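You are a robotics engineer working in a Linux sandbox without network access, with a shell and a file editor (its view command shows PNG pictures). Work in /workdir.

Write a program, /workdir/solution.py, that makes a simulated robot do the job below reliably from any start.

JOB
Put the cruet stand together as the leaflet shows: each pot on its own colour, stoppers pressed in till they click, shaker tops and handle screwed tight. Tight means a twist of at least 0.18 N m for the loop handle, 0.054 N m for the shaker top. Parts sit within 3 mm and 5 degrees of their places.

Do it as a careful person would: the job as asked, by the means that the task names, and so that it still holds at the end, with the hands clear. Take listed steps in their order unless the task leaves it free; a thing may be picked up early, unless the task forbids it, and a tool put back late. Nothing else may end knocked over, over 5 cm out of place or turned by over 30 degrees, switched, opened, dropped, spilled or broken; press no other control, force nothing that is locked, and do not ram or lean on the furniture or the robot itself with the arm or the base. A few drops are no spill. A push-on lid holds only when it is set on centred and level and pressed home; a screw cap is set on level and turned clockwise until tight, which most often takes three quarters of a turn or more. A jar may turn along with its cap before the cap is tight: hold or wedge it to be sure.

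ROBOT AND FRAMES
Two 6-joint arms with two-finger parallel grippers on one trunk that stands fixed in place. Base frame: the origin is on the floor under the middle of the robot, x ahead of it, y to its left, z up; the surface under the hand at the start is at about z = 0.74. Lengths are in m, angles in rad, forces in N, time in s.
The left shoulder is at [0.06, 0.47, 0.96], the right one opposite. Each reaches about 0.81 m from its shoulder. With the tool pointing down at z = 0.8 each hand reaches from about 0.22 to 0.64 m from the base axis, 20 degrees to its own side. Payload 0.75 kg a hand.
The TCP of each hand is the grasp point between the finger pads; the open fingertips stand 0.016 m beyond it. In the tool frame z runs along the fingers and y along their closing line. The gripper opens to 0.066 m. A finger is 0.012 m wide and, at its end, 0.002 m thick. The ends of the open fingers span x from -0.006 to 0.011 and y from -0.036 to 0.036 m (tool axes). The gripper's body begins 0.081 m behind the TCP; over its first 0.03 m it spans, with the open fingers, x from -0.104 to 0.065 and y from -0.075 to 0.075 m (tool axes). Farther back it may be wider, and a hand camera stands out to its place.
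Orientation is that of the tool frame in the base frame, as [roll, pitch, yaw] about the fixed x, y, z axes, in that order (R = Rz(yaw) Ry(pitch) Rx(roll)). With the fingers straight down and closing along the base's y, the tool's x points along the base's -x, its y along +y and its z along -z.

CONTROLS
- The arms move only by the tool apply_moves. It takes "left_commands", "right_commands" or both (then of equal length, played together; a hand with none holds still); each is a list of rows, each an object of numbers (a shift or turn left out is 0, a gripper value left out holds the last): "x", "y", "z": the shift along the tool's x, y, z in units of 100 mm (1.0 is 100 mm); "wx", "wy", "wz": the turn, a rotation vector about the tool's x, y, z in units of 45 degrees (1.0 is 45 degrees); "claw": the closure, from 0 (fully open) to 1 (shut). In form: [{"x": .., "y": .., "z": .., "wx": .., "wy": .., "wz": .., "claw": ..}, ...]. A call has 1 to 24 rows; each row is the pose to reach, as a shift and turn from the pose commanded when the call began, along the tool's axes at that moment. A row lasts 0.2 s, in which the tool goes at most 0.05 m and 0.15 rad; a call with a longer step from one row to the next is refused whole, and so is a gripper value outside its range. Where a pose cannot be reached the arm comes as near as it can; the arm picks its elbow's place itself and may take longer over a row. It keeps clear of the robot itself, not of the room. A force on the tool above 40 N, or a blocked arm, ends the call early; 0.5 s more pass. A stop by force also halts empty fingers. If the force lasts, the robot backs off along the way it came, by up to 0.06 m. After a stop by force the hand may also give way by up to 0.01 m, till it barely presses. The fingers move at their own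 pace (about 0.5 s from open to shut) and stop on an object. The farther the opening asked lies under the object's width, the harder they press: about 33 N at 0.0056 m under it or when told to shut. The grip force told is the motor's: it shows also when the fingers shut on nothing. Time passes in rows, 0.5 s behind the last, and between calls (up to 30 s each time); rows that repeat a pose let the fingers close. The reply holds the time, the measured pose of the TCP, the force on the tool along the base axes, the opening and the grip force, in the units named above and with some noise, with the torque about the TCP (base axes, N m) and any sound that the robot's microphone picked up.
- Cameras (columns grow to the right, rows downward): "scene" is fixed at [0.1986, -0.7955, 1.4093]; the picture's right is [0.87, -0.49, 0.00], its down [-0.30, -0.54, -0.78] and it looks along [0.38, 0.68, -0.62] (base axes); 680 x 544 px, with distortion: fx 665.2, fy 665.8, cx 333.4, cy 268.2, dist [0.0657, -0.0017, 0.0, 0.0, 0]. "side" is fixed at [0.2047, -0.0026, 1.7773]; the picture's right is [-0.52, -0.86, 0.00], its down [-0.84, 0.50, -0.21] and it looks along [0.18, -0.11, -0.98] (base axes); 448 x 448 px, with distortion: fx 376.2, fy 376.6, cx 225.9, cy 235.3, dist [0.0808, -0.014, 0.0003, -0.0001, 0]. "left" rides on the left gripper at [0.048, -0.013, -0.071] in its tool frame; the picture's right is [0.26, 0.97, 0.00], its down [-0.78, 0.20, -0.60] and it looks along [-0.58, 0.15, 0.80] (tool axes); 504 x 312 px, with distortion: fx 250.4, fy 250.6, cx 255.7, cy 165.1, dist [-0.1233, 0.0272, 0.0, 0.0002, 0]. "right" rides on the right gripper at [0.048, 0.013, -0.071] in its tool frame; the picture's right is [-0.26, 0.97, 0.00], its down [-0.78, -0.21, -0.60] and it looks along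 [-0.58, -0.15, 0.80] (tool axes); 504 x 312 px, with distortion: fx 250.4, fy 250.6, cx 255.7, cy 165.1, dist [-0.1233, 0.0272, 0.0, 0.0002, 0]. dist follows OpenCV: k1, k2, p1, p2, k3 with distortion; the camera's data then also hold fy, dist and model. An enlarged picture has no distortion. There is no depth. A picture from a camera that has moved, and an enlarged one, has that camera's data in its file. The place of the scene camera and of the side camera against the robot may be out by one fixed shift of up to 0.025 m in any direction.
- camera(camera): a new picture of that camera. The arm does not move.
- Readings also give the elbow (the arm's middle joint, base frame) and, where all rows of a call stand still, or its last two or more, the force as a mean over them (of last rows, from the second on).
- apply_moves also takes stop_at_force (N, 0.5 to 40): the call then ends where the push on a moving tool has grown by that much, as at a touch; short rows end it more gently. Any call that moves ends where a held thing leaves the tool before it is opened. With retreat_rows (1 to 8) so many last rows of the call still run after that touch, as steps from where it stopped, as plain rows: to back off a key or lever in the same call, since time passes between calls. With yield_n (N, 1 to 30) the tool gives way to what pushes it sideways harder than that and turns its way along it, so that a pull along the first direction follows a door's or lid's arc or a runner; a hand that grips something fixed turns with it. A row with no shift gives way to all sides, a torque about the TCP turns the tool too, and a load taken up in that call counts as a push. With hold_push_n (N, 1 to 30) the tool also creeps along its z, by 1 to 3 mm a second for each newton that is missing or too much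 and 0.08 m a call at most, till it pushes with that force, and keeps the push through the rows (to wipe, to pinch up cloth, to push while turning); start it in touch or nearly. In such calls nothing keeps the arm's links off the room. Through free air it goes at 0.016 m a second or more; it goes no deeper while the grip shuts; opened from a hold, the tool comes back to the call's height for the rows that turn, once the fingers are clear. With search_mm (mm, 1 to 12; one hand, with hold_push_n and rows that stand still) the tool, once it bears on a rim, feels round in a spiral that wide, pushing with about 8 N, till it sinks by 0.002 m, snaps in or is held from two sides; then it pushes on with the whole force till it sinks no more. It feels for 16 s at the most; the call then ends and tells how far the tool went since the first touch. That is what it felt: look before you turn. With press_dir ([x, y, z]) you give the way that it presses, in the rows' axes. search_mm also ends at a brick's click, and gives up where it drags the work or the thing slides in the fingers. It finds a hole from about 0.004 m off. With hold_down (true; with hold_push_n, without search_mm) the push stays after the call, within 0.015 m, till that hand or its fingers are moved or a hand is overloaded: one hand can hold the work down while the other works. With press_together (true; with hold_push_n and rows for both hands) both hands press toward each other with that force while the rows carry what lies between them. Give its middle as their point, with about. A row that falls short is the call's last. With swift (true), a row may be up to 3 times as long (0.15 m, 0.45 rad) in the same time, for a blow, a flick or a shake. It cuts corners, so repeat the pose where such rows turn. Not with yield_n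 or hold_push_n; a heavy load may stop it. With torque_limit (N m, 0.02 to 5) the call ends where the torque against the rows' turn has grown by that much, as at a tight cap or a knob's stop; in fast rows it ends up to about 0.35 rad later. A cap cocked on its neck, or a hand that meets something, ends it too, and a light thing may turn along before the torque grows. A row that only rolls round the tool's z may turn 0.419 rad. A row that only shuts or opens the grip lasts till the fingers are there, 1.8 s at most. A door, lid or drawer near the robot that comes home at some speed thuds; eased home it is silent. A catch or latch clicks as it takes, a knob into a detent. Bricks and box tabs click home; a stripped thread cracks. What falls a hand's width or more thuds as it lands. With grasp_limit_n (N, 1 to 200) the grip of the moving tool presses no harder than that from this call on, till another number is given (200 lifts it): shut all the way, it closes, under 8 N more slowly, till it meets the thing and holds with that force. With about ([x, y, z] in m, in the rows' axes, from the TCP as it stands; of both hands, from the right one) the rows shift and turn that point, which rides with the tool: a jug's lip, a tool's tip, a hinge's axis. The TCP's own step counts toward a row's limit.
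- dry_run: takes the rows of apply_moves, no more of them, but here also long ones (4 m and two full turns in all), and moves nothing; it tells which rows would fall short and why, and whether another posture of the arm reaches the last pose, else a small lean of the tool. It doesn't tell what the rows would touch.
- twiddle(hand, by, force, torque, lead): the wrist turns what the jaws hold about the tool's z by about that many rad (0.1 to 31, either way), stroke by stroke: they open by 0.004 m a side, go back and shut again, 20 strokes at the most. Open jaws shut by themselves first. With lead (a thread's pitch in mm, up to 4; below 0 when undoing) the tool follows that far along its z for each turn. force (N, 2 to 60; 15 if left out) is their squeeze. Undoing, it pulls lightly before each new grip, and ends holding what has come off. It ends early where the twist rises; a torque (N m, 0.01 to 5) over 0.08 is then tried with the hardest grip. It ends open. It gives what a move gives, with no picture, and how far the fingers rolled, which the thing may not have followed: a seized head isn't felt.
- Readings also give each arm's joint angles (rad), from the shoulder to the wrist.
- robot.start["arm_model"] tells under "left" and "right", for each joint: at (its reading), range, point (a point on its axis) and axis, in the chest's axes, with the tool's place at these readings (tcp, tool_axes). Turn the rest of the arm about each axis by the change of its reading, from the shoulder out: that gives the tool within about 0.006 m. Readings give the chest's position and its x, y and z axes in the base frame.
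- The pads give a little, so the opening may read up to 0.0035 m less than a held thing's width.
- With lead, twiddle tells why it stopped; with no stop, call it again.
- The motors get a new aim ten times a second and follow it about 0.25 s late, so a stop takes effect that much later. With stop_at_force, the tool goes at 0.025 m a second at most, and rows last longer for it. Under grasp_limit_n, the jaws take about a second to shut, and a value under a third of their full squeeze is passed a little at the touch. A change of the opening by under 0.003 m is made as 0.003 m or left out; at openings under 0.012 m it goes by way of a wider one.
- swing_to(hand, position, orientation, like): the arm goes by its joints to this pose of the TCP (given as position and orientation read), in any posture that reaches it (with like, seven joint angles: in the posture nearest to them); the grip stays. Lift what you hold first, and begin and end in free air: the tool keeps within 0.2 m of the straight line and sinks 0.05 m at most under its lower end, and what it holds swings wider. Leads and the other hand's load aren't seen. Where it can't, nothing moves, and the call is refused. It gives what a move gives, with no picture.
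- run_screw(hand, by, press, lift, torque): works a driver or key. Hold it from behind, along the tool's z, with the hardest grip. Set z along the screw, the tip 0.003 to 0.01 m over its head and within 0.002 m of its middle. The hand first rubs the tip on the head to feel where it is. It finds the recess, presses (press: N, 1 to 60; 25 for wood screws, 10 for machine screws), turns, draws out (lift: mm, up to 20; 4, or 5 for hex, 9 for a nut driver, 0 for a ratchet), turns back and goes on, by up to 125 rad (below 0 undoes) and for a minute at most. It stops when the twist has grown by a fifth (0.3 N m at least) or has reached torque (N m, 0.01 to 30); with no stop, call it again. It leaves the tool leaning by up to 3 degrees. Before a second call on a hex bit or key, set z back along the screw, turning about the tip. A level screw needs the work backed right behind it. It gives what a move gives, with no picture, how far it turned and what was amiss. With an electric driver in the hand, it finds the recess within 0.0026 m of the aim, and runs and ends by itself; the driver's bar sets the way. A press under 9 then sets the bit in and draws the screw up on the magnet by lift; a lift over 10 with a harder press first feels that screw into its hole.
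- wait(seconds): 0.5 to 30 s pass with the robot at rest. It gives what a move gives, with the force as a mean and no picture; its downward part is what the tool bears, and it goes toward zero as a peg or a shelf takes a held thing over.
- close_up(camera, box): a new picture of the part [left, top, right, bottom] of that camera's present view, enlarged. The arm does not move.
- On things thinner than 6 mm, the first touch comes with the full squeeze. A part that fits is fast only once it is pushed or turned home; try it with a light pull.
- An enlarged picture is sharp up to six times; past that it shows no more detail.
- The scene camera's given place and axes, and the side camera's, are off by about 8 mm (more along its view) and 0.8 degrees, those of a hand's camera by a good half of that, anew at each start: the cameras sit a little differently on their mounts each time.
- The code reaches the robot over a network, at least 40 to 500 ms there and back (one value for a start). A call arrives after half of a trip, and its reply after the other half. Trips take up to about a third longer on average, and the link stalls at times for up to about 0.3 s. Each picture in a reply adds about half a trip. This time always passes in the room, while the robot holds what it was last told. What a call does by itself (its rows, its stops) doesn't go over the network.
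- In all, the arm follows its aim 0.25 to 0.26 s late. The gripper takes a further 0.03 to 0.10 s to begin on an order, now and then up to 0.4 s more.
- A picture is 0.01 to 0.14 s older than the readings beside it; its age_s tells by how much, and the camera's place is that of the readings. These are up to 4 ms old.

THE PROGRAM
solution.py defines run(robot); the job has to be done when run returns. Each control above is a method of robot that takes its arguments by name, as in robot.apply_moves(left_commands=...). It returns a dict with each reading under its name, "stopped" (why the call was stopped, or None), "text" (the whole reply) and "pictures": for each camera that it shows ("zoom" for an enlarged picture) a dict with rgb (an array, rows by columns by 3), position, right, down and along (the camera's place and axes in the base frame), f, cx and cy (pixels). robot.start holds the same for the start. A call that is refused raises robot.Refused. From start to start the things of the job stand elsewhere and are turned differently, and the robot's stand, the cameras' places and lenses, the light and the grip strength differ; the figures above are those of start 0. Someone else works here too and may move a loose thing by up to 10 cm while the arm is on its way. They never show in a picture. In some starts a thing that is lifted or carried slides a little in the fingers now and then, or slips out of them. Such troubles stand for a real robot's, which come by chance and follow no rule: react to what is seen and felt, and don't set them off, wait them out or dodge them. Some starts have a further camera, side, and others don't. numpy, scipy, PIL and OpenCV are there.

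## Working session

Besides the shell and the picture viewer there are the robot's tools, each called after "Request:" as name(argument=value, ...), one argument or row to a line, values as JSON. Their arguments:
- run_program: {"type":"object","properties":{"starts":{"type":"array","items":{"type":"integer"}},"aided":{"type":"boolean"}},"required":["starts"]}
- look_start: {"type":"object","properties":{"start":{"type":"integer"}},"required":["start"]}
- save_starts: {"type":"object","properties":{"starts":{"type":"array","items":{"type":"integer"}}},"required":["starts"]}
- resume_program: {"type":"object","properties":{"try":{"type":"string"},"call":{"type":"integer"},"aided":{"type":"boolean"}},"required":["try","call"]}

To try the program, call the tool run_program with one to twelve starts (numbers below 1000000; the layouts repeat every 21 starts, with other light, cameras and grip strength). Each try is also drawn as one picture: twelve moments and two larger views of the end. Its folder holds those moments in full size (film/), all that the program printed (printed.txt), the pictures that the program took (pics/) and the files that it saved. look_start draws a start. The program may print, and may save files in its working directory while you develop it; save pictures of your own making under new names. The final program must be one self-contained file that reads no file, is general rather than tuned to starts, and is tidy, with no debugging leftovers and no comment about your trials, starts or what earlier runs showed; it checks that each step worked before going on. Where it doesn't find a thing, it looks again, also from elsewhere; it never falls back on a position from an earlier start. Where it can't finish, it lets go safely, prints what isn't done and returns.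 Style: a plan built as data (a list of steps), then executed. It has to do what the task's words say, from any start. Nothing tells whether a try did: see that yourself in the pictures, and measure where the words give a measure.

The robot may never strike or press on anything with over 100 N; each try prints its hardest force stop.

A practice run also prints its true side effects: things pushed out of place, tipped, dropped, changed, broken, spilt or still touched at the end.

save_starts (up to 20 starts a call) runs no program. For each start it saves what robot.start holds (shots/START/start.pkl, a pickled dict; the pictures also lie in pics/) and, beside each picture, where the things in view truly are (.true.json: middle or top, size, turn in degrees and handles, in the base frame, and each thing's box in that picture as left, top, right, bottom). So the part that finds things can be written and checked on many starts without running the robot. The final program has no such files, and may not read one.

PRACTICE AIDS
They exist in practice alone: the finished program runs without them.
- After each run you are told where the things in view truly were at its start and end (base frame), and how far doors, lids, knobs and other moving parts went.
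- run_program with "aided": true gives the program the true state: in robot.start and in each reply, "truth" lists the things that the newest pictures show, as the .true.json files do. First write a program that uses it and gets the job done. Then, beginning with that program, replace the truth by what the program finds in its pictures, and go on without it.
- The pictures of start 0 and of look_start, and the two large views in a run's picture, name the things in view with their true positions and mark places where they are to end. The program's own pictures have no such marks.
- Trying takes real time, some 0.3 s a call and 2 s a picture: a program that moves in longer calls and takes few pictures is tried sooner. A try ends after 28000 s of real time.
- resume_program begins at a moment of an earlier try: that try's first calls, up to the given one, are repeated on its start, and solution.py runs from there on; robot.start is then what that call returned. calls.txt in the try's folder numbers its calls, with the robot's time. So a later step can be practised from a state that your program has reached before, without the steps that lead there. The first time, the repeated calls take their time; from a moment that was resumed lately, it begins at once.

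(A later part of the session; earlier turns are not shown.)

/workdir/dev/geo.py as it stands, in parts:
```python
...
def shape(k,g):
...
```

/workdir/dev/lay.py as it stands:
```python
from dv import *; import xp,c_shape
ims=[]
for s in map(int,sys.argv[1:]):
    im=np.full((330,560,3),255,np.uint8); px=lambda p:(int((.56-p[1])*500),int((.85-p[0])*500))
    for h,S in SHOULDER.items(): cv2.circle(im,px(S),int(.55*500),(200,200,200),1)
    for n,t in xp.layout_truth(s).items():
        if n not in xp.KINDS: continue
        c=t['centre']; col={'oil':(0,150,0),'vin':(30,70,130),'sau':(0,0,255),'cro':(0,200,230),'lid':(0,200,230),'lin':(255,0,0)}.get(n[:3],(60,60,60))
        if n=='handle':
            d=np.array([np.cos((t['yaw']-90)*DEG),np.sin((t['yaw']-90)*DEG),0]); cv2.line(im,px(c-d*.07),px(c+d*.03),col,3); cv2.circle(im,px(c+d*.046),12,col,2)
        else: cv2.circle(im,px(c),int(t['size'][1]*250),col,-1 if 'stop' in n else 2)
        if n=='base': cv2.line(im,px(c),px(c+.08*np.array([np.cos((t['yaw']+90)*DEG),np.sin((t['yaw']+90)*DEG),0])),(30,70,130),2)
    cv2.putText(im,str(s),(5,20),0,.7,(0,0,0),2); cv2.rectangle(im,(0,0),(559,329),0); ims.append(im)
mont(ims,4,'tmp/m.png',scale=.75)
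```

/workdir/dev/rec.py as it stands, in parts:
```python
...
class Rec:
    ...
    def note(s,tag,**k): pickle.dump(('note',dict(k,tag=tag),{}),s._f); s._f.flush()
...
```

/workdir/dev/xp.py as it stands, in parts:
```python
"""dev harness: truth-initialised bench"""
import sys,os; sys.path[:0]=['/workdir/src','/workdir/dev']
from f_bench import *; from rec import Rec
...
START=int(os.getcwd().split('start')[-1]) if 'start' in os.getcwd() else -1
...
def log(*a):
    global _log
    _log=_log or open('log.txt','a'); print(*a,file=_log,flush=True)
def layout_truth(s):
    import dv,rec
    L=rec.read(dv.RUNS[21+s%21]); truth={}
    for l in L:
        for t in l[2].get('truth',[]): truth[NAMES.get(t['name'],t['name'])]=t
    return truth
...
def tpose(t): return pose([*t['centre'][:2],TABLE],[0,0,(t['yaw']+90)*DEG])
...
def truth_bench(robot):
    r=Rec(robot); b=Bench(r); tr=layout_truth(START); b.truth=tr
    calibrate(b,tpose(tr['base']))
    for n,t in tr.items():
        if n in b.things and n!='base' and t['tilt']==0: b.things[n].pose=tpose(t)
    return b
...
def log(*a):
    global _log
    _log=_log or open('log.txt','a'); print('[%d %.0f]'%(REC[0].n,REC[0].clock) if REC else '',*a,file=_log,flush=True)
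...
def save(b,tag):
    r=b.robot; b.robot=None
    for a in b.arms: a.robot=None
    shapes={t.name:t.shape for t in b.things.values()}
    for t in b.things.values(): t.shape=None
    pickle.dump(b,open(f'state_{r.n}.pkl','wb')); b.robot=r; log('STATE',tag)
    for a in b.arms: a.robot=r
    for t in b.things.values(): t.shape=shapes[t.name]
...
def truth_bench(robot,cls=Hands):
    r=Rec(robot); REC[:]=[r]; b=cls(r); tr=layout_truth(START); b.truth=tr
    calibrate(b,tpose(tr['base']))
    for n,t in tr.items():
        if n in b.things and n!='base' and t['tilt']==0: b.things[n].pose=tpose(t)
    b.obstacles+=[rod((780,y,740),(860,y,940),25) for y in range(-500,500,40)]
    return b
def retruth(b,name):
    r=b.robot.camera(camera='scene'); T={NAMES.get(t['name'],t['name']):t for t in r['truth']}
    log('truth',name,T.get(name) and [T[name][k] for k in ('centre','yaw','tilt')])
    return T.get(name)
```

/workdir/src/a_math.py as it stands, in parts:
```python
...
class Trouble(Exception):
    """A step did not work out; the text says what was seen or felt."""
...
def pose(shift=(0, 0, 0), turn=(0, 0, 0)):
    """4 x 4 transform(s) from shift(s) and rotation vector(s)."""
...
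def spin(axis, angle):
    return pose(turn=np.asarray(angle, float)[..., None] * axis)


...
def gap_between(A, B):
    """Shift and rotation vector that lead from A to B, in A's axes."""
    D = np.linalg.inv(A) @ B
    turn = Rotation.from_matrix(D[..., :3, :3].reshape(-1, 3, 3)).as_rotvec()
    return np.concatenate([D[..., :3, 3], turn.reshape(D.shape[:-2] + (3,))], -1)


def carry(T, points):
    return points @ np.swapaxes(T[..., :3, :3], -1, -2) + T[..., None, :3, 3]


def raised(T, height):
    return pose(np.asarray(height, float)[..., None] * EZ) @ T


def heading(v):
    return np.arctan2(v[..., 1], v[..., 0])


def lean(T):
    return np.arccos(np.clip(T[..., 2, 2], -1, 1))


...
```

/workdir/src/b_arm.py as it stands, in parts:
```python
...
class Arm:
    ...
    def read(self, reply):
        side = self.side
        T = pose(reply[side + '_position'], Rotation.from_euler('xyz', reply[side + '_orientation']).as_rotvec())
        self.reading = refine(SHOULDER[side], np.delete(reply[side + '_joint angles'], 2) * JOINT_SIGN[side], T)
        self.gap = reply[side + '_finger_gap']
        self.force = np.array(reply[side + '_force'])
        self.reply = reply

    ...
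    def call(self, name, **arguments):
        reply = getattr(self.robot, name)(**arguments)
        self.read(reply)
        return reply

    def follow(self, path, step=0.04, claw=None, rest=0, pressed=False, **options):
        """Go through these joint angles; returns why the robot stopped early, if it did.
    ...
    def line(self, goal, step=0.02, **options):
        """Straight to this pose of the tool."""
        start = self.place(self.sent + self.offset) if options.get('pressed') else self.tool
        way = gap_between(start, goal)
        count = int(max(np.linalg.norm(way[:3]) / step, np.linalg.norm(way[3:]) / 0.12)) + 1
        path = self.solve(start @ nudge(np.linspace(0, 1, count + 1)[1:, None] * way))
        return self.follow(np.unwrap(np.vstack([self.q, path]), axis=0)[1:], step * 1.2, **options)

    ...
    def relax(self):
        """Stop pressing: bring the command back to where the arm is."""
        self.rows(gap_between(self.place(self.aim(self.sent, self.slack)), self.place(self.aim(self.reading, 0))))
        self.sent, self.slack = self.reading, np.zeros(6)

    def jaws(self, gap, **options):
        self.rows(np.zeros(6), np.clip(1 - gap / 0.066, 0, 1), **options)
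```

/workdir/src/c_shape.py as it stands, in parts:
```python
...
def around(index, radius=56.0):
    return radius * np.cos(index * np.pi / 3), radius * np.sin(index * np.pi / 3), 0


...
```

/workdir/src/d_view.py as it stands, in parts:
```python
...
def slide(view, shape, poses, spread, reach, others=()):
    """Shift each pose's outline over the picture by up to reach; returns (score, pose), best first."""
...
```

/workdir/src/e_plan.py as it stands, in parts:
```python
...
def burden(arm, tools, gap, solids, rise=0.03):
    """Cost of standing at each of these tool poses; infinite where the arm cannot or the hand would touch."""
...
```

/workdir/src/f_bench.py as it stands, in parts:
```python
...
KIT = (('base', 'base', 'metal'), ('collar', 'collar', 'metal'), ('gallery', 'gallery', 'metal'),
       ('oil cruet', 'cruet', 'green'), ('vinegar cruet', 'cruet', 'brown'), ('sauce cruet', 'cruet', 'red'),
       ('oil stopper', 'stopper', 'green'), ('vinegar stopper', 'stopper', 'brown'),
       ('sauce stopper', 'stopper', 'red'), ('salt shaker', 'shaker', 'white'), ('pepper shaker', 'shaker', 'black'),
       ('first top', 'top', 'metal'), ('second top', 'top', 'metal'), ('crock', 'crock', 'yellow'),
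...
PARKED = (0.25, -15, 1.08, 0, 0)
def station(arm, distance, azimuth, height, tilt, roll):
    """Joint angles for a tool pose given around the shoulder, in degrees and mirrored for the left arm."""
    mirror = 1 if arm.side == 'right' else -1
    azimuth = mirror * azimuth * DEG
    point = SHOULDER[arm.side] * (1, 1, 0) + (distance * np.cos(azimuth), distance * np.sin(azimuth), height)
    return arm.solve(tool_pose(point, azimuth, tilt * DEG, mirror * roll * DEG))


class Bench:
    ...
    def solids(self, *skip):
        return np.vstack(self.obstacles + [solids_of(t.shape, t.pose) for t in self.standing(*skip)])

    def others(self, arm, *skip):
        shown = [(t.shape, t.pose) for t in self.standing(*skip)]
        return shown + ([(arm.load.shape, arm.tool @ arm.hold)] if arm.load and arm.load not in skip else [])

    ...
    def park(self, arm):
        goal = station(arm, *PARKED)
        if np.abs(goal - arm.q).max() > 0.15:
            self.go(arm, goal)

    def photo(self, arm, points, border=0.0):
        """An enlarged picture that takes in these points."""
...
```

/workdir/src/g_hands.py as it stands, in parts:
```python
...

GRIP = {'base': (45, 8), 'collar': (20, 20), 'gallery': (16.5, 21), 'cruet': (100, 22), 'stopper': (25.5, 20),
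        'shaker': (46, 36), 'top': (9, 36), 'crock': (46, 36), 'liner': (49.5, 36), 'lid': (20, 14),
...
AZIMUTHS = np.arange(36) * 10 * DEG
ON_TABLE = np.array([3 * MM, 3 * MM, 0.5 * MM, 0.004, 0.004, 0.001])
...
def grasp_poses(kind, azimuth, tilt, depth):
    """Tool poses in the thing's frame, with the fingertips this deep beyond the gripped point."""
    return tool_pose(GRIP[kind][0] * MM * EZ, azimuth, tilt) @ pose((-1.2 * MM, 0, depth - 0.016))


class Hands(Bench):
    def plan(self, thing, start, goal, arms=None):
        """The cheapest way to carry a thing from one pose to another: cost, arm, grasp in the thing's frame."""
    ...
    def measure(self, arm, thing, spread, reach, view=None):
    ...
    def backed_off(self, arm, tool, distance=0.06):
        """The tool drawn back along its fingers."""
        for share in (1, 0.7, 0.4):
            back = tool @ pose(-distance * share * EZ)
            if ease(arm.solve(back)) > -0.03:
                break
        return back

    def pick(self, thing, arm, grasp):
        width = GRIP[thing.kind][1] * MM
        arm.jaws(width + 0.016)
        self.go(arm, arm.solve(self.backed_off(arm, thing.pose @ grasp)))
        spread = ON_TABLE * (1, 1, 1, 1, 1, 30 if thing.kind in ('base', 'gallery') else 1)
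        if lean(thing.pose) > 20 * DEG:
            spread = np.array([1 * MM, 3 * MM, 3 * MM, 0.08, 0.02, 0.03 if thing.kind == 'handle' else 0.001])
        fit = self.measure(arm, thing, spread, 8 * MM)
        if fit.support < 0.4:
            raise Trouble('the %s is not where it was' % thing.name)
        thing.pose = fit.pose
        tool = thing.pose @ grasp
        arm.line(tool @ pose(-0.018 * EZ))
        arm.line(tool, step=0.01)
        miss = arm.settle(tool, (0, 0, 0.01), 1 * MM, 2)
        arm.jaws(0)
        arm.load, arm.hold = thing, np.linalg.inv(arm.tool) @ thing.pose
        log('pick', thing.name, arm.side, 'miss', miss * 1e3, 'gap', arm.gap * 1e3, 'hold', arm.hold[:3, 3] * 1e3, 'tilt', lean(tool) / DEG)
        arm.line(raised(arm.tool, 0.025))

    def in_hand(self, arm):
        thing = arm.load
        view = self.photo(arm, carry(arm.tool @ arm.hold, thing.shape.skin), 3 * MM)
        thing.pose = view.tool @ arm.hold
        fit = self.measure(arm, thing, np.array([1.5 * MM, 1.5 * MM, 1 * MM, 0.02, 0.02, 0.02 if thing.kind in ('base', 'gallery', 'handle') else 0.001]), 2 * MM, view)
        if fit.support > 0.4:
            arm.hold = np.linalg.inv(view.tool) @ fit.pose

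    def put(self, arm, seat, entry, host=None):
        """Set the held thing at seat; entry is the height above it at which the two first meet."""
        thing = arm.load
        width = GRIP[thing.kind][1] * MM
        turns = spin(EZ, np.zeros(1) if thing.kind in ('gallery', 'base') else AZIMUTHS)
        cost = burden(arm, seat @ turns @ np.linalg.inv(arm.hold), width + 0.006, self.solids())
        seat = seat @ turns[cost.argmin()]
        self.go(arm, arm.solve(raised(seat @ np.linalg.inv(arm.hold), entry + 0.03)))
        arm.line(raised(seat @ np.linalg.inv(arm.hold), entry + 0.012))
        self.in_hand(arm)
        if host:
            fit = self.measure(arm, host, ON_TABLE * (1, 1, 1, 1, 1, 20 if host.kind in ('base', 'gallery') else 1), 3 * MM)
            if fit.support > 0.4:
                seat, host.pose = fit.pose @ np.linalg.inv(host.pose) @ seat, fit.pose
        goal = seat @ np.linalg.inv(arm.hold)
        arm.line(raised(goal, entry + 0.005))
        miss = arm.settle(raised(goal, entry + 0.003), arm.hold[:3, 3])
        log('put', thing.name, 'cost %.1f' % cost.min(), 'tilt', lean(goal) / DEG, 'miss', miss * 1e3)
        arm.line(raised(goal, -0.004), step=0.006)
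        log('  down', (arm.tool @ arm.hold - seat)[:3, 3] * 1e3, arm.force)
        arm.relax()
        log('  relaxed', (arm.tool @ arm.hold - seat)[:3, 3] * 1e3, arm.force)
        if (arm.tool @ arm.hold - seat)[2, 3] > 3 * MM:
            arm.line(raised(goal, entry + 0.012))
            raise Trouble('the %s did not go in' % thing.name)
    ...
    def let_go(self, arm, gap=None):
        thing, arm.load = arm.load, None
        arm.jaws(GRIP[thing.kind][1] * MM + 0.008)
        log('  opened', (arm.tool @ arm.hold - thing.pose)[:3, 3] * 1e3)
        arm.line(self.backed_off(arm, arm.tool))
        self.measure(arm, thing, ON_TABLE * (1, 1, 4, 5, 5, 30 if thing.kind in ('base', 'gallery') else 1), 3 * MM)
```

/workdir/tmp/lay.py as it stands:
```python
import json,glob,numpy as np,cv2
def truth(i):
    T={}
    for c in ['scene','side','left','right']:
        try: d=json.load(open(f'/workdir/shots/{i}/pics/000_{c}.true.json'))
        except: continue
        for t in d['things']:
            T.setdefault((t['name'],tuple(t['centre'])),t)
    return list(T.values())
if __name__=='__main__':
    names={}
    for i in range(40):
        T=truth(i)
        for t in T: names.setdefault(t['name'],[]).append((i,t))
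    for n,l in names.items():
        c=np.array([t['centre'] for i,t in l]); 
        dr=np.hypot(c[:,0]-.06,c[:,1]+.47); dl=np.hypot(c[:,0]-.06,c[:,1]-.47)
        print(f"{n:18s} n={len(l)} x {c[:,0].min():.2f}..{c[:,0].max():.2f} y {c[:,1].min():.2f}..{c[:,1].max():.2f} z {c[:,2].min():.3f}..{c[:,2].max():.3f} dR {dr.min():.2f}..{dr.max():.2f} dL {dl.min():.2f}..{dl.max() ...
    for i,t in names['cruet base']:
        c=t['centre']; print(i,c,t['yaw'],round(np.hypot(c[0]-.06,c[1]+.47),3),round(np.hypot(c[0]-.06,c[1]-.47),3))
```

View /workdir/tmp/m.png

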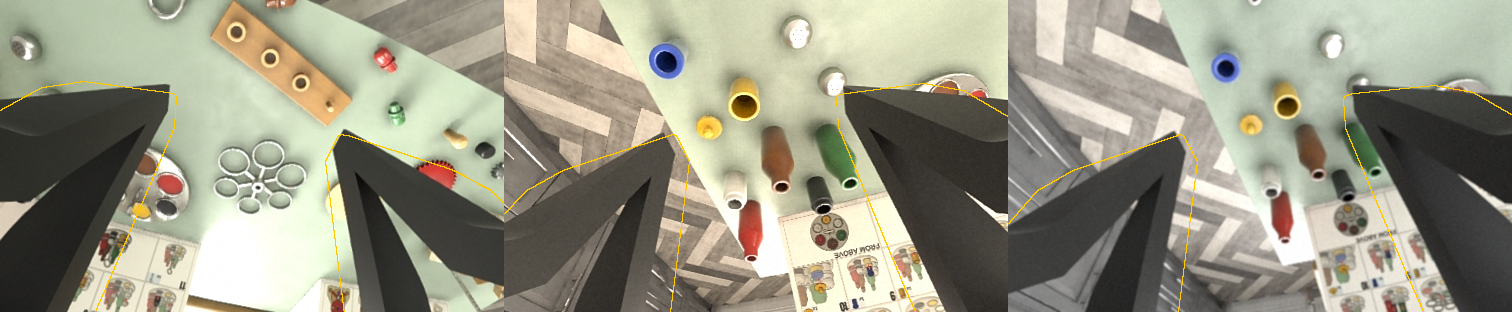

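```bash
cd /workdir; cat > dev/lay2.py <<'E'
from dv import *; import xp
for s in range(21):
    T=xp.layout_truth(s); B=xp.tpose(T['base']); out=[]
    for h,S in SHOULDER.items():
        P=carry(B,np.array([(0,0,0),around(2),around(4)])*MM); out.append(np.linalg.norm((P-S)[:,:2],axis=1)*1e3)
    print(s,B[:2,3].round(3),'yaw %4.0f'%(heading(B[:3,0])/DEG),'L',out[0].round(),'R',out[1].round())
E
OMP_NUM_THREADS=1 python3 dev/lay2.py; OMP_NUM_THREADS=1 python3 dev/lay.py $(seq 0 19)
```

```text
0 [ 0.63 -0.09] yaw -179 L [801. 856. 788.] R [685. 685. 735.]
1 [ 0.55 -0.02] yaw   15 L [697. 641. 727.] R [664. 664. 618.]
2 [ 0.5  -0.09] yaw   -3 L [709. 654. 729.] R [585. 602. 532.]
3 [0.49 0.07] yaw   -9 L [590. 540. 597.] R [687. 717. 631.]
4 [ 0.54 -0.02] yaw    0 L [686. 632. 703.] R [658. 673. 605.]
5 [0.49 0.03] yaw   -1 L [615. 562. 631.] R [665. 687. 610.]
6 [0.54 0.08] yaw    0 L [618. 567. 630.] R [730. 750. 675.]
7 [ 0.54 -0.02] yaw    0 L [686. 632. 703.] R [658. 673. 605.]
8 [0.59 0.  ] yaw   69 L [705. 671. 761.] R [705. 659. 705.]
9 [0.62 0.1 ] yaw   91 L [674. 652. 730.] R [803. 748. 819.]
10 [ 0.48 -0.09] yaw   -1 L [697. 641. 720.] R [569. 585. 516.]
11 [0.56 0.28] yaw -117 L [538. 589. 493.] R [898. 933. 921.]
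12 [ 0.5  -0.06] yaw  106 L [688. 696. 735.] R [606. 550. 638.]
13 [0.5  0.06] yaw    5 L [605. 550. 625.] R [685. 702. 631.]
14 [ 0.54 -0.04] yaw   -3 L [698. 644. 713.] R [641. 658. 588.]
15 [ 0.47 -0.05] yaw    4 L [663. 607. 689.] R [588. 601. 535.]
16 [0.6  0.12] yaw  178 L [648. 697. 649.] R [801. 784. 856.]
17 [ 0.58 -0.02] yaw   -7 L [710. 659. 718.] R [687. 706. 632.]
18 [ 0.46 -0.06] yaw   88 L [666. 659. 718.] R [576. 523. 591.]
19 [0.55 0.06] yaw  115 L [644. 651. 691.] R [722. 667. 758.]
20 [0.49 0.03] yaw    0 L [615. 561. 633.] R [659. 680. 605.]
```

View /workdir/tmp/m.png

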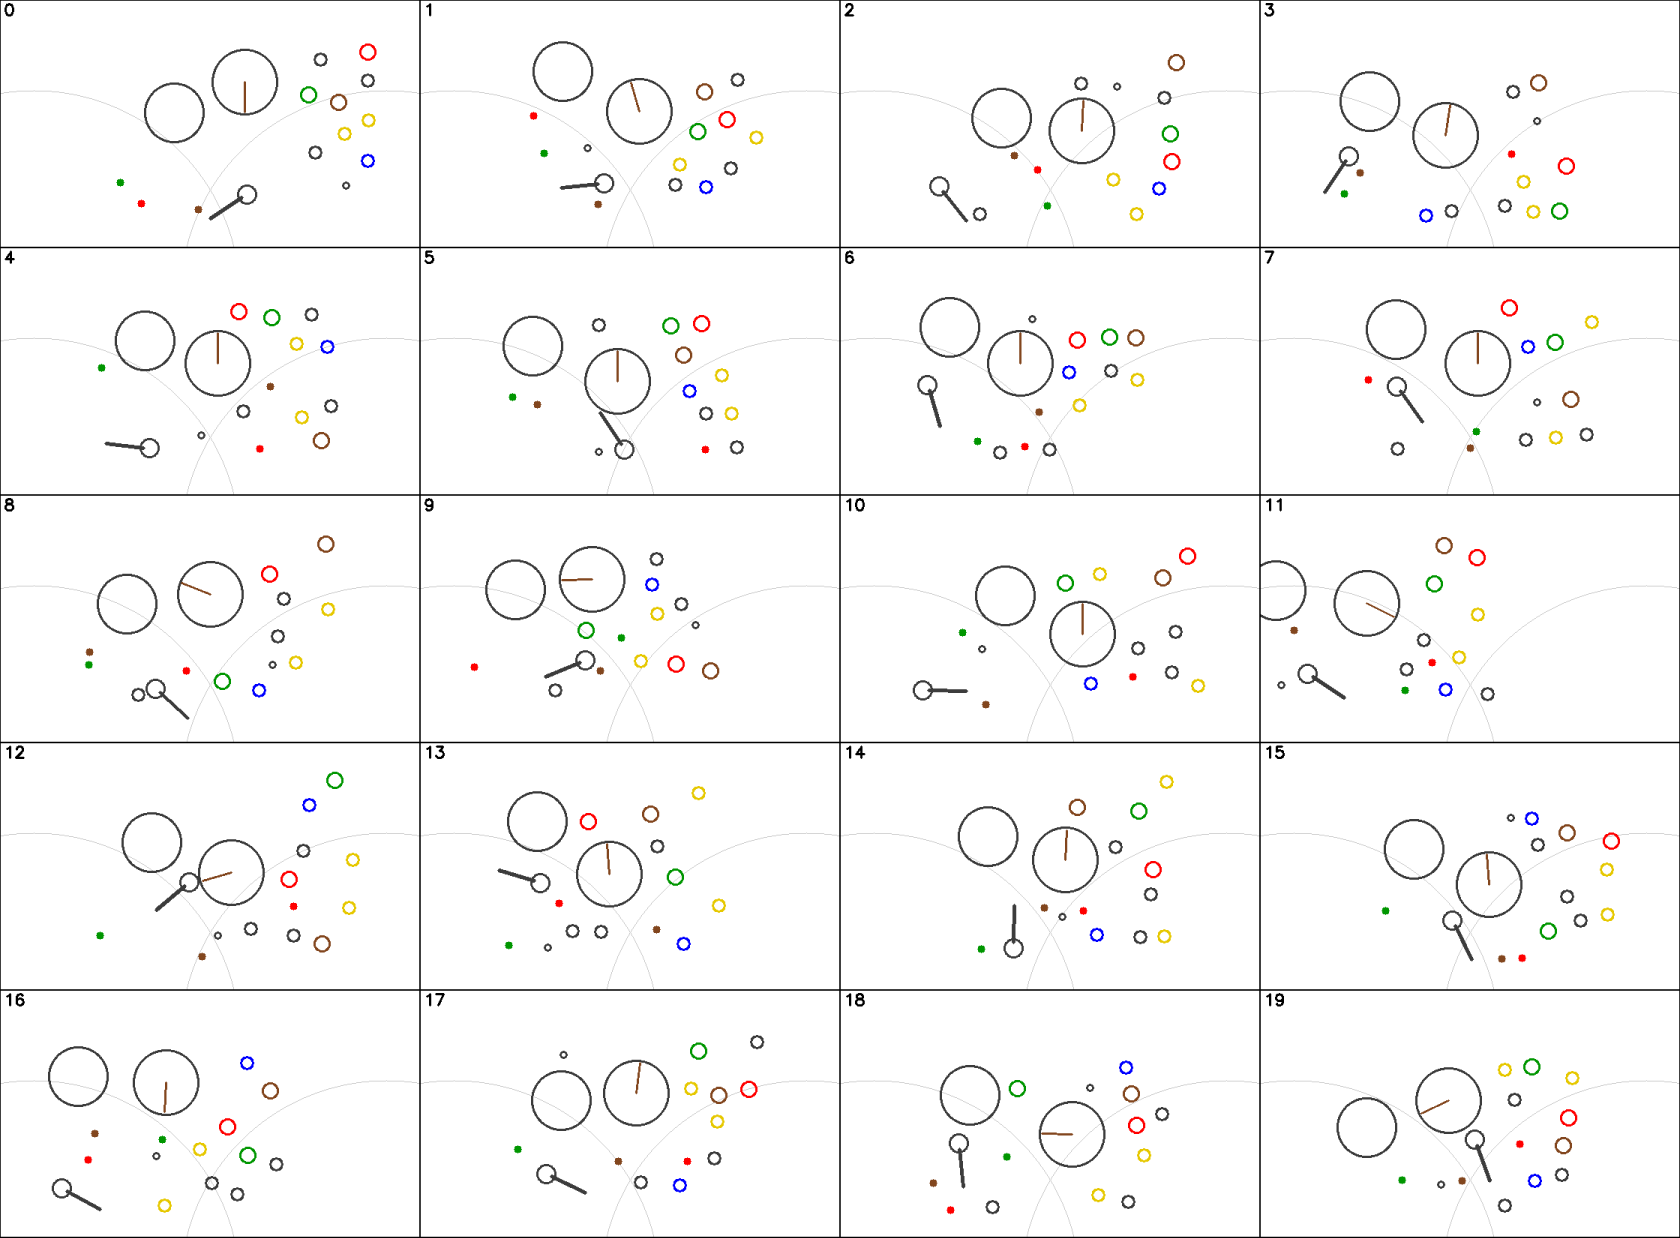

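```bash
cd /workdir; python3 - <<'E'
s=open('src/g_hands.py').read()
s=s.replace("""        log('pick', thing.name, arm.side, 'miss', miss * 1e3, 'gap', arm.gap * 1e3, 'hold', arm.hold[:3, 3] * 1e3, 'tilt', lean(tool) / DEG)
        arm.line(raised(arm.tool, 0.025))
""","""        log('pick', thing.name, arm.side, 'miss', miss * 1e3, 'gap', arm.gap * 1e3, 'hold', arm.hold[:3, 3] * 1e3, 'tilt', lean(tool) / DEG)
        if thing.kind != 'base':
            arm.line(raised(arm.tool, 0.025))

    def drag(self, goal):
        base = self.base
        shift = pose(np.append(goal - base.pose[:2, 3], 0))
        grasps = grasp_poses('base', AZIMUTHS, np.arange(-45, 61, 15)[:, None] * DEG, 0.010).reshape(-1, 4, 4)
        tilts = np.repeat(np.arange(-45, 61, 15), 36)
        costs = [burden(arm, np.array([base.pose @ grasps, shift @ base.pose @ grasps]), 0.02, self.solids(base)).sum(0) + (tilts / 40) ** 2 for arm in self.arms]
        k, i = np.unravel_index(np.argmin(costs), np.shape(costs))
        arm = self.arms[k]
        self.pick(base, arm, grasps[i])
        end = raised(shift @ arm.tool, 0.003)
        aim = end
        for k in range(3):
            stopped = arm.line(aim, step=0.008, pressed=k > 0)
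            log('  drag', (end - arm.tool)[:3, 3] * 1e3, arm.force, stopped, arm.gap * 1e3)
            aim = pose((end - arm.tool)[:3, 3] * (1, 1, 0)) @ aim
            if stopped or np.linalg.norm((end - arm.tool)[:2, 3]) < 4 * MM:
                break
        arm.relax()
        log('  relaxed', (end - arm.tool)[:3, 3] * 1e3, arm.force)
        base.pose = pose(((arm.tool @ arm.hold) - base.pose)[:3, 3] * (1, 1, 0)) @ base.pose
        arm.load = None
        arm.jaws(0.03)
        log('  opened', (end - arm.tool)[:3, 3] * 1e3, arm.force)
        arm.line(self.backed_off(arm, arm.tool, 0.08))
        view = self.photo(arm, carry(base.pose, base.shape.skin), 0.01)
        spread = np.array([0.01, 0.01, 0.5 * MM, 0.004, 0.004, 0.05])
        found = slide(view, base.shape, base.pose @ spin(EZ, np.arange(-28, 29, 4) * DEG), spread * (1, 1, 1, 0, 0, 0), 0.015, self.others(arm, base))
        log('  found', [(round(s, 2), round(gap_between(base.pose, T)[5] / DEG)) for s, T in found[:3]])
        base.pose = found[0][1]
        base.pose = self.measure(arm, base, spread, 2 * MM, view).pose
""")
s=s.replace("'base': (45, 8)","'base': (38, 8)")
s=s.replace("""        self.measure(arm, thing, ON_TABLE * (1, 1, 4, 5, 5, 30 if thing.kind in ('base', 'gallery') else 1), 3 * MM)""","""        fit = self.measure(arm, thing, ON_TABLE * (1, 1, 4, 5, 5, 30 if thing.kind in ('base', 'gallery') else 1), 3 * MM)
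        return fit""")
open('src/g_hands.py','w').write(s)
E
cat > solution.py <<'E'
import sys; sys.path[:0]=['/workdir/src','/workdir/dev']
from xp import *
def move(b,thing,seatf,entry,host=None):
    for k in range(3):
        try:
            if not any(a.load for a in b.arms):
                t=retruth(b,thing.name)
                if t and np.linalg.norm(np.array(t['centre'][:2])-thing.pose[:2,3])>.006: thing.pose=tpose(t); log('MOVED')
                c,arm,g=b.plan(thing,thing.pose,seatf()); log('plan',thing.name,c,arm and arm.side)
                if arm is None: return
                for a in b.arms:
                    if a is not arm: b.park(a)
                b.pick(thing,arm,g)
            b.put(arm,seatf(),entry,host); b.let_go(arm); retruth(b,thing.name); save(b,thing.name); return
        except Trouble as e: log('TROUBLE',e)
    raise Trouble('gave up')
def run(robot):
    b=truth_bench(robot); r=b.robot; T=b.things; B=b.base
    for a in b.arms:
        a.follow(station(a,.42,25,.98,0,0))
        for g in (.066,.044,.022,0):
            a.jaws(g); a.call('wait',seconds=.5); r.note('finger',side=a.side,errors=a.errors.copy()); a.call('camera',camera=a.side)
        a.jaws(.066); a.follow(station(a,*PARKED))
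    save(b,'cal')
    spot={0:(.46,-.14),18:(.43,-.09)}[START%21]
    b.drag(np.array(spot)); retruth(b,'base'); log(B.pose[:3,3],heading(B.pose[:3,0])/DEG-90); save(b,'dragged')
    at=lambda x,y,z:(lambda:B.pose@pose(np.array([x,y,z])*MM))
    move(b,T['collar'],at(0,0,12),.062,B); move(b,T['gallery'],at(0,0,42),.032,B)
    for n in ('vinegar cruet','oil cruet','sauce cruet','salt shaker','pepper shaker'):
        x,y,_=around(WELLS.index(T[n].colour)); move(b,T[n],at(x,y,14),.036,B)
E
```

```text
(no output)
```

Request:
run_program(
  starts=[63,60],
  aided=true,
)

```text
start 63: the program crashed; ended at 140 s after 55 calls; force stops 0; side effects: none; picture: runs/013_start63/film.png
truly, at the start (base frame, m): cruet base middle [0.631, -0.092, 0.777], turned 91.0 degrees; spacer collar middle [0.356, -0.363, 0.755], turned -88.0 degrees; ring gallery middle [0.549, 0.096, 0.75], turned 93.0 degrees; oil cruet middle [0.598, -0.263, 0.794], turned -116.0 degrees; vinegar cruet middle [0.577, -0.342, 0.794], turned -126.0 degrees; sauce cruet middle [0.711, -0.421, 0.794], turned -6.0 degrees; salt shaker middle [0.634, -0.421, 0.77], turned 70.0 degrees; mustard crock middle [0.494, -0.359, 0.766], turned -59.0 degrees; mustard liner middle [0.421, -0.42, 0.765], turned 39.0 degrees; mustard lid middle [0.528, -0.423, 0.753], turned -69.0 degrees; pepper shaker middle [0.691, -0.294, 0.77], turned 60.0 degrees; loop handle middle [0.306, -0.06, 0.747], turned 34.0 degrees; oil stopper middle [0.364, 0.24, 0.75], turned 133.0 degrees; vinegar stopper middle [0.291, 0.032, 0.75], turned -155.0 degrees; sauce stopper middle [0.307, 0.184, 0.75], turned -41.0 degrees; shaker top middle [0.443, -0.28, 0.75], turned 12.0 degrees
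truly, at the end (base frame, m): cruet base middle [0.631, -0.092, 0.777], turned 91.0 degrees; spacer collar middle [0.356, -0.363, 0.755], turned -88.0 degrees; ring gallery middle [0.549, 0.096, 0.75], turned 93.0 degrees; oil cruet middle [0.598, -0.263, 0.794], turned -116.0 degrees; vinegar cruet middle [0.577, -0.342, 0.794], turned -126.0 degrees; sauce cruet middle [0.711, -0.421, 0.794], turned -6.0 degrees; salt shaker middle [0.634, -0.421, 0.77], turned 70.0 degrees; mustard crock middle [0.494, -0.359, 0.766], turned -59.0 degrees; mustard liner middle [0.421, -0.42, 0.765], turned 39.0 degrees; mustard lid middle [0.528, -0.423, 0.753], turned -69.0 degrees; pepper shaker middle [0.691, -0.294, 0.77], turned 60.0 degrees; loop handle middle [0.306, -0.06, 0.747], turned 34.0 degrees; oil stopper middle [0.364, 0.24, 0.75], turned 133.0 degrees; vinegar stopper middle [0.291, 0.032, 0.75], turned -155.0 degrees; sauce stopper middle [0.307, 0.184, 0.75], turned -41.0 degrees; shaker top middle [0.443, -0.28, 0.75], turned 12.0 degrees
Traceback (most recent call last):
  File "solution.py", line 22, in run
    a.jaws(g); a.call('wait',seconds=.5); r.note('finger',side=a.side,errors=a.errors.copy()); a.call('camera',camera=a.side)
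                                                                                               ~~~~~~^^^^^^^^^^^^^^^^^^^^^^^^
  File "/workdir/src/b_arm.py", line 65, in call
    self.read(reply)
    ~~~~~~~~~^^^^^^^
  File "/workdir/src/b_arm.py", line 23, in read
    T = pose(reply[side + '_position'], Rotation.from_euler('xyz', reply[side + '_orientation']).as_rotvec())
             ~~~~~^^^^^^^^^^^^^^^^^^^^
KeyError: 'left_position'

start 60: the program crashed; ended at 122 s after 54 calls; force stops 0; side effects: none; picture: runs/013_start60/film.png
truly, at the start (base frame, m): cruet base middle [0.464, -0.059, 0.777], turned -2.0 degrees; spacer collar middle [0.59, -0.106, 0.755], turned -57.0 degrees; ring gallery middle [0.569, 0.214, 0.75], turned -98.0 degrees; oil cruet middle [0.588, 0.087, 0.794], turned 111.0 degrees; vinegar cruet middle [0.573, -0.216, 0.794], turned 132.0 degrees; sauce cruet middle [0.49, -0.231, 0.794], turned 163.0 degrees; salt shaker middle [0.518, -0.299, 0.77], turned -93.0 degrees; mustard crock middle [0.303, -0.128, 0.766], turned -50.0 degrees; mustard liner middle [0.643, -0.202, 0.765], turned -30.0 degrees; mustard lid middle [0.409, -0.251, 0.753], turned 88.0 degrees; pepper shaker middle [0.285, -0.208, 0.77], turned 53.0 degrees; loop handle middle [0.395, 0.238, 0.753], turned 95.0 degrees; oil stopper middle [0.404, 0.115, 0.75], turned -166.0 degrees; vinegar stopper middle [0.335, 0.312, 0.75], turned 97.0 degrees; sauce stopper middle [0.264, 0.265, 0.75], turned -18.0 degrees; shaker top middle [0.271, 0.154, 0.75], turned 167.0 degrees
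truly, at the end (base frame, m): cruet base middle [0.464, -0.059, 0.777], turned -2.0 degrees; spacer collar middle [0.59, -0.106, 0.755], turned -57.0 degrees; ring gallery middle [0.569, 0.214, 0.75], turned -98.0 degrees; oil cruet middle [0.588, 0.087, 0.794], turned 111.0 degrees; vinegar cruet middle [0.573, -0.216, 0.794], turned 132.0 degrees; sauce cruet middle [0.49, -0.231, 0.794], turned 163.0 degrees; salt shaker middle [0.518, -0.299, 0.77], turned -93.0 degrees; mustard crock middle [0.303, -0.128, 0.766], turned -50.0 degrees; mustard liner middle [0.643, -0.202, 0.765], turned -30.0 degrees; mustard lid middle [0.409, -0.251, 0.753], turned 88.0 degrees; pepper shaker middle [0.285, -0.208, 0.77], turned 53.0 degrees; loop handle middle [0.395, 0.238, 0.753], turned 95.0 degrees; oil stopper middle [0.404, 0.115, 0.75], turned -166.0 degrees; vinegar stopper middle [0.335, 0.312, 0.75], turned 97.0 degrees; sauce stopper middle [0.264, 0.265, 0.75], turned -18.0 degrees; shaker top middle [0.271, 0.154, 0.75], turned 167.0 degrees
Traceback (most recent call last):
  File "solution.py", line 22, in run
    a.jaws(g); a.call('wait',seconds=.5); r.note('finger',side=a.side,errors=a.errors.copy()); a.call('camera',camera=a.side)
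                                                                                               ~~~~~~^^^^^^^^^^^^^^^^^^^^^^^^
  File "/workdir/src/b_arm.py", line 65, in call
    self.read(reply)
    ~~~~~~~~~^^^^^^^
  File "/workdir/src/b_arm.py", line 23, in read
    T = pose(reply[side + '_position'], Rotation.from_euler('xyz', reply[side + '_orientation']).as_rotvec())
             ~~~~~^^^^^^^^^^^^^^^^^^^^
KeyError: 'left_position'
```

```bash
cd /workdir; sed -i "s/a.call('camera',camera=a.side)/r.camera(camera=a.side)/" solution.py; sed -n 18,28p solution.py
```

```text
    b=truth_bench(robot); r=b.robot; T=b.things; B=b.base
    for a in b.arms:
        a.follow(station(a,.42,25,.98,0,0))
        for g in (.066,.044,.022,0):
            a.jaws(g); a.call('wait',seconds=.5); r.note('finger',side=a.side,errors=a.errors.copy()); r.camera(camera=a.side)
        a.jaws(.066); a.follow(station(a,*PARKED))
    save(b,'cal')
    spot={0:(.46,-.14),18:(.43,-.09)}[START%21]
    b.drag(np.array(spot)); retruth(b,'base'); log(B.pose[:3,3],heading(B.pose[:3,0])/DEG-90); save(b,'dragged')
    at=lambda x,y,z:(lambda:B.pose@pose(np.array([x,y,z])*MM))
    move(b,T['collar'],at(0,0,12),.062,B); move(b,T['gallery'],at(0,0,42),.032,B)
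```

Request:
run_program(
  starts=[63,60],
  aided=true,
)

```text
start 63: the program ran to its end; ended at 415 s after 266 calls; force stops 0; side effects: none; picture: runs/014_start63/film.png
truly, at the start (base frame, m): cruet base middle [0.631, -0.092, 0.777], turned 91.0 degrees; spacer collar middle [0.356, -0.363, 0.755], turned -88.0 degrees; ring gallery middle [0.549, 0.096, 0.75], turned 93.0 degrees; oil cruet middle [0.598, -0.263, 0.794], turned -116.0 degrees; vinegar cruet middle [0.577, -0.342, 0.794], turned -126.0 degrees; sauce cruet middle [0.711, -0.421, 0.794], turned -6.0 degrees; salt shaker middle [0.634, -0.421, 0.77], turned 70.0 degrees; mustard crock middle [0.494, -0.359, 0.766], turned -59.0 degrees; mustard liner middle [0.421, -0.42, 0.765], turned 39.0 degrees; mustard lid middle [0.528, -0.423, 0.753], turned -69.0 degrees; pepper shaker middle [0.691, -0.294, 0.77], turned 60.0 degrees; loop handle middle [0.306, -0.06, 0.747], turned 34.0 degrees; oil stopper middle [0.364, 0.24, 0.75], turned 133.0 degrees; vinegar stopper middle [0.291, 0.032, 0.75], turned -155.0 degrees; sauce stopper middle [0.307, 0.184, 0.75], turned -41.0 degrees; shaker top middle [0.443, -0.28, 0.75], turned 12.0 degrees
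truly, at the end (base frame, m): cruet base middle [0.471, -0.142, 0.777], turned 67.0 degrees; spacer collar middle [0.471, -0.143, 0.767], turned 58.0 degrees; ring gallery middle [0.549, 0.096, 0.75], turned 93.0 degrees; oil cruet middle [0.427, -0.177, 0.806], turned -153.0 degrees; vinegar cruet middle [0.42, -0.121, 0.806], turned -94.0 degrees; sauce cruet middle [0.464, -0.087, 0.806], turned 79.0 degrees; salt shaker middle [0.477, -0.198, 0.782], turned -173.0 degrees; mustard crock middle [0.494, -0.359, 0.766], turned -59.0 degrees; mustard liner middle [0.421, -0.42, 0.765], turned 39.0 degrees; mustard lid middle [0.528, -0.423, 0.753], turned -69.0 degrees; pepper shaker middle [0.516, -0.109, 0.782], turned 147.0 degrees; loop handle middle [0.306, -0.06, 0.747], turned 34.0 degrees; oil stopper middle [0.364, 0.24, 0.75], turned 133.0 degrees; vinegar stopper middle [0.291, 0.032, 0.75], turned -155.0 degrees; sauce stopper middle [0.307, 0.184, 0.75], turned -41.0 degrees; shaker top middle [0.443, -0.28, 0.75], turned 12.0 degrees

start 60: the program crashed; ended at 203 s after 129 calls; force stops 0; side effects: cruet base is still touched; picture: runs/014_start60/film.png
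truly, at the start (base frame, m): cruet base middle [0.464, -0.059, 0.777], turned -2.0 degrees; spacer collar middle [0.59, -0.106, 0.755], turned -57.0 degrees; ring gallery middle [0.569, 0.214, 0.75], turned -98.0 degrees; oil cruet middle [0.588, 0.087, 0.794], turned 111.0 degrees; vinegar cruet middle [0.573, -0.216, 0.794], turned 132.0 degrees; sauce cruet middle [0.49, -0.231, 0.794], turned 163.0 degrees; salt shaker middle [0.518, -0.299, 0.77], turned -93.0 degrees; mustard crock middle [0.303, -0.128, 0.766], turned -50.0 degrees; mustard liner middle [0.643, -0.202, 0.765], turned -30.0 degrees; mustard lid middle [0.409, -0.251, 0.753], turned 88.0 degrees; pepper shaker middle [0.285, -0.208, 0.77], turned 53.0 degrees; loop handle middle [0.395, 0.238, 0.753], turned 95.0 degrees; oil stopper middle [0.404, 0.115, 0.75], turned -166.0 degrees; vinegar stopper middle [0.335, 0.312, 0.75], turned 97.0 degrees; sauce stopper middle [0.264, 0.265, 0.75], turned -18.0 degrees; shaker top middle [0.271, 0.154, 0.75], turned 167.0 degrees
truly, at the end (base frame, m): cruet base middle [0.406, -0.116, 0.779], turned 7.0 degrees; spacer collar middle [0.366, -0.092, 0.767], turned -117.0 degrees; ring gallery middle [0.569, 0.214, 0.75], turned -98.0 degrees; oil cruet middle [0.588, 0.087, 0.794], turned 111.0 degrees; vinegar cruet middle [0.573, -0.216, 0.794], turned 132.0 degrees; sauce cruet middle [0.49, -0.231, 0.794], turned 163.0 degrees; salt shaker middle [0.518, -0.299, 0.77], turned -93.0 degrees; mustard crock middle [0.301, -0.128, 0.766], turned -50.0 degrees; mustard liner middle [0.643, -0.202, 0.765], turned -30.0 degrees; mustard lid middle [0.409, -0.251, 0.753], turned 88.0 degrees; pepper shaker middle [0.285, -0.208, 0.77], turned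 53.0 degrees; loop handle middle [0.395, 0.238, 0.753], turned 95.0 degrees; oil stopper middle [0.404, 0.115, 0.75], turned -166.0 degrees; vinegar stopper middle [0.335, 0.312, 0.75], turned 97.0 degrees; sauce stopper middle [0.264, 0.265, 0.75], turned -18.0 degrees; shaker top middle [0.271, 0.154, 0.75], turned 167.0 degrees
Traceback (most recent call last):
  File "solution.py", line 28, in run
    move(b,T['collar'],at(0,0,12),.062,B); move(b,T['gallery'],at(0,0,42),.032,B)
    ~~~~^^^^^^^^^^^^^^^^^^^^^^^^^^^^^^^^^
  File "solution.py", line 16, in move
    raise Trouble('gave up')
a_math.Trouble: gave up
```

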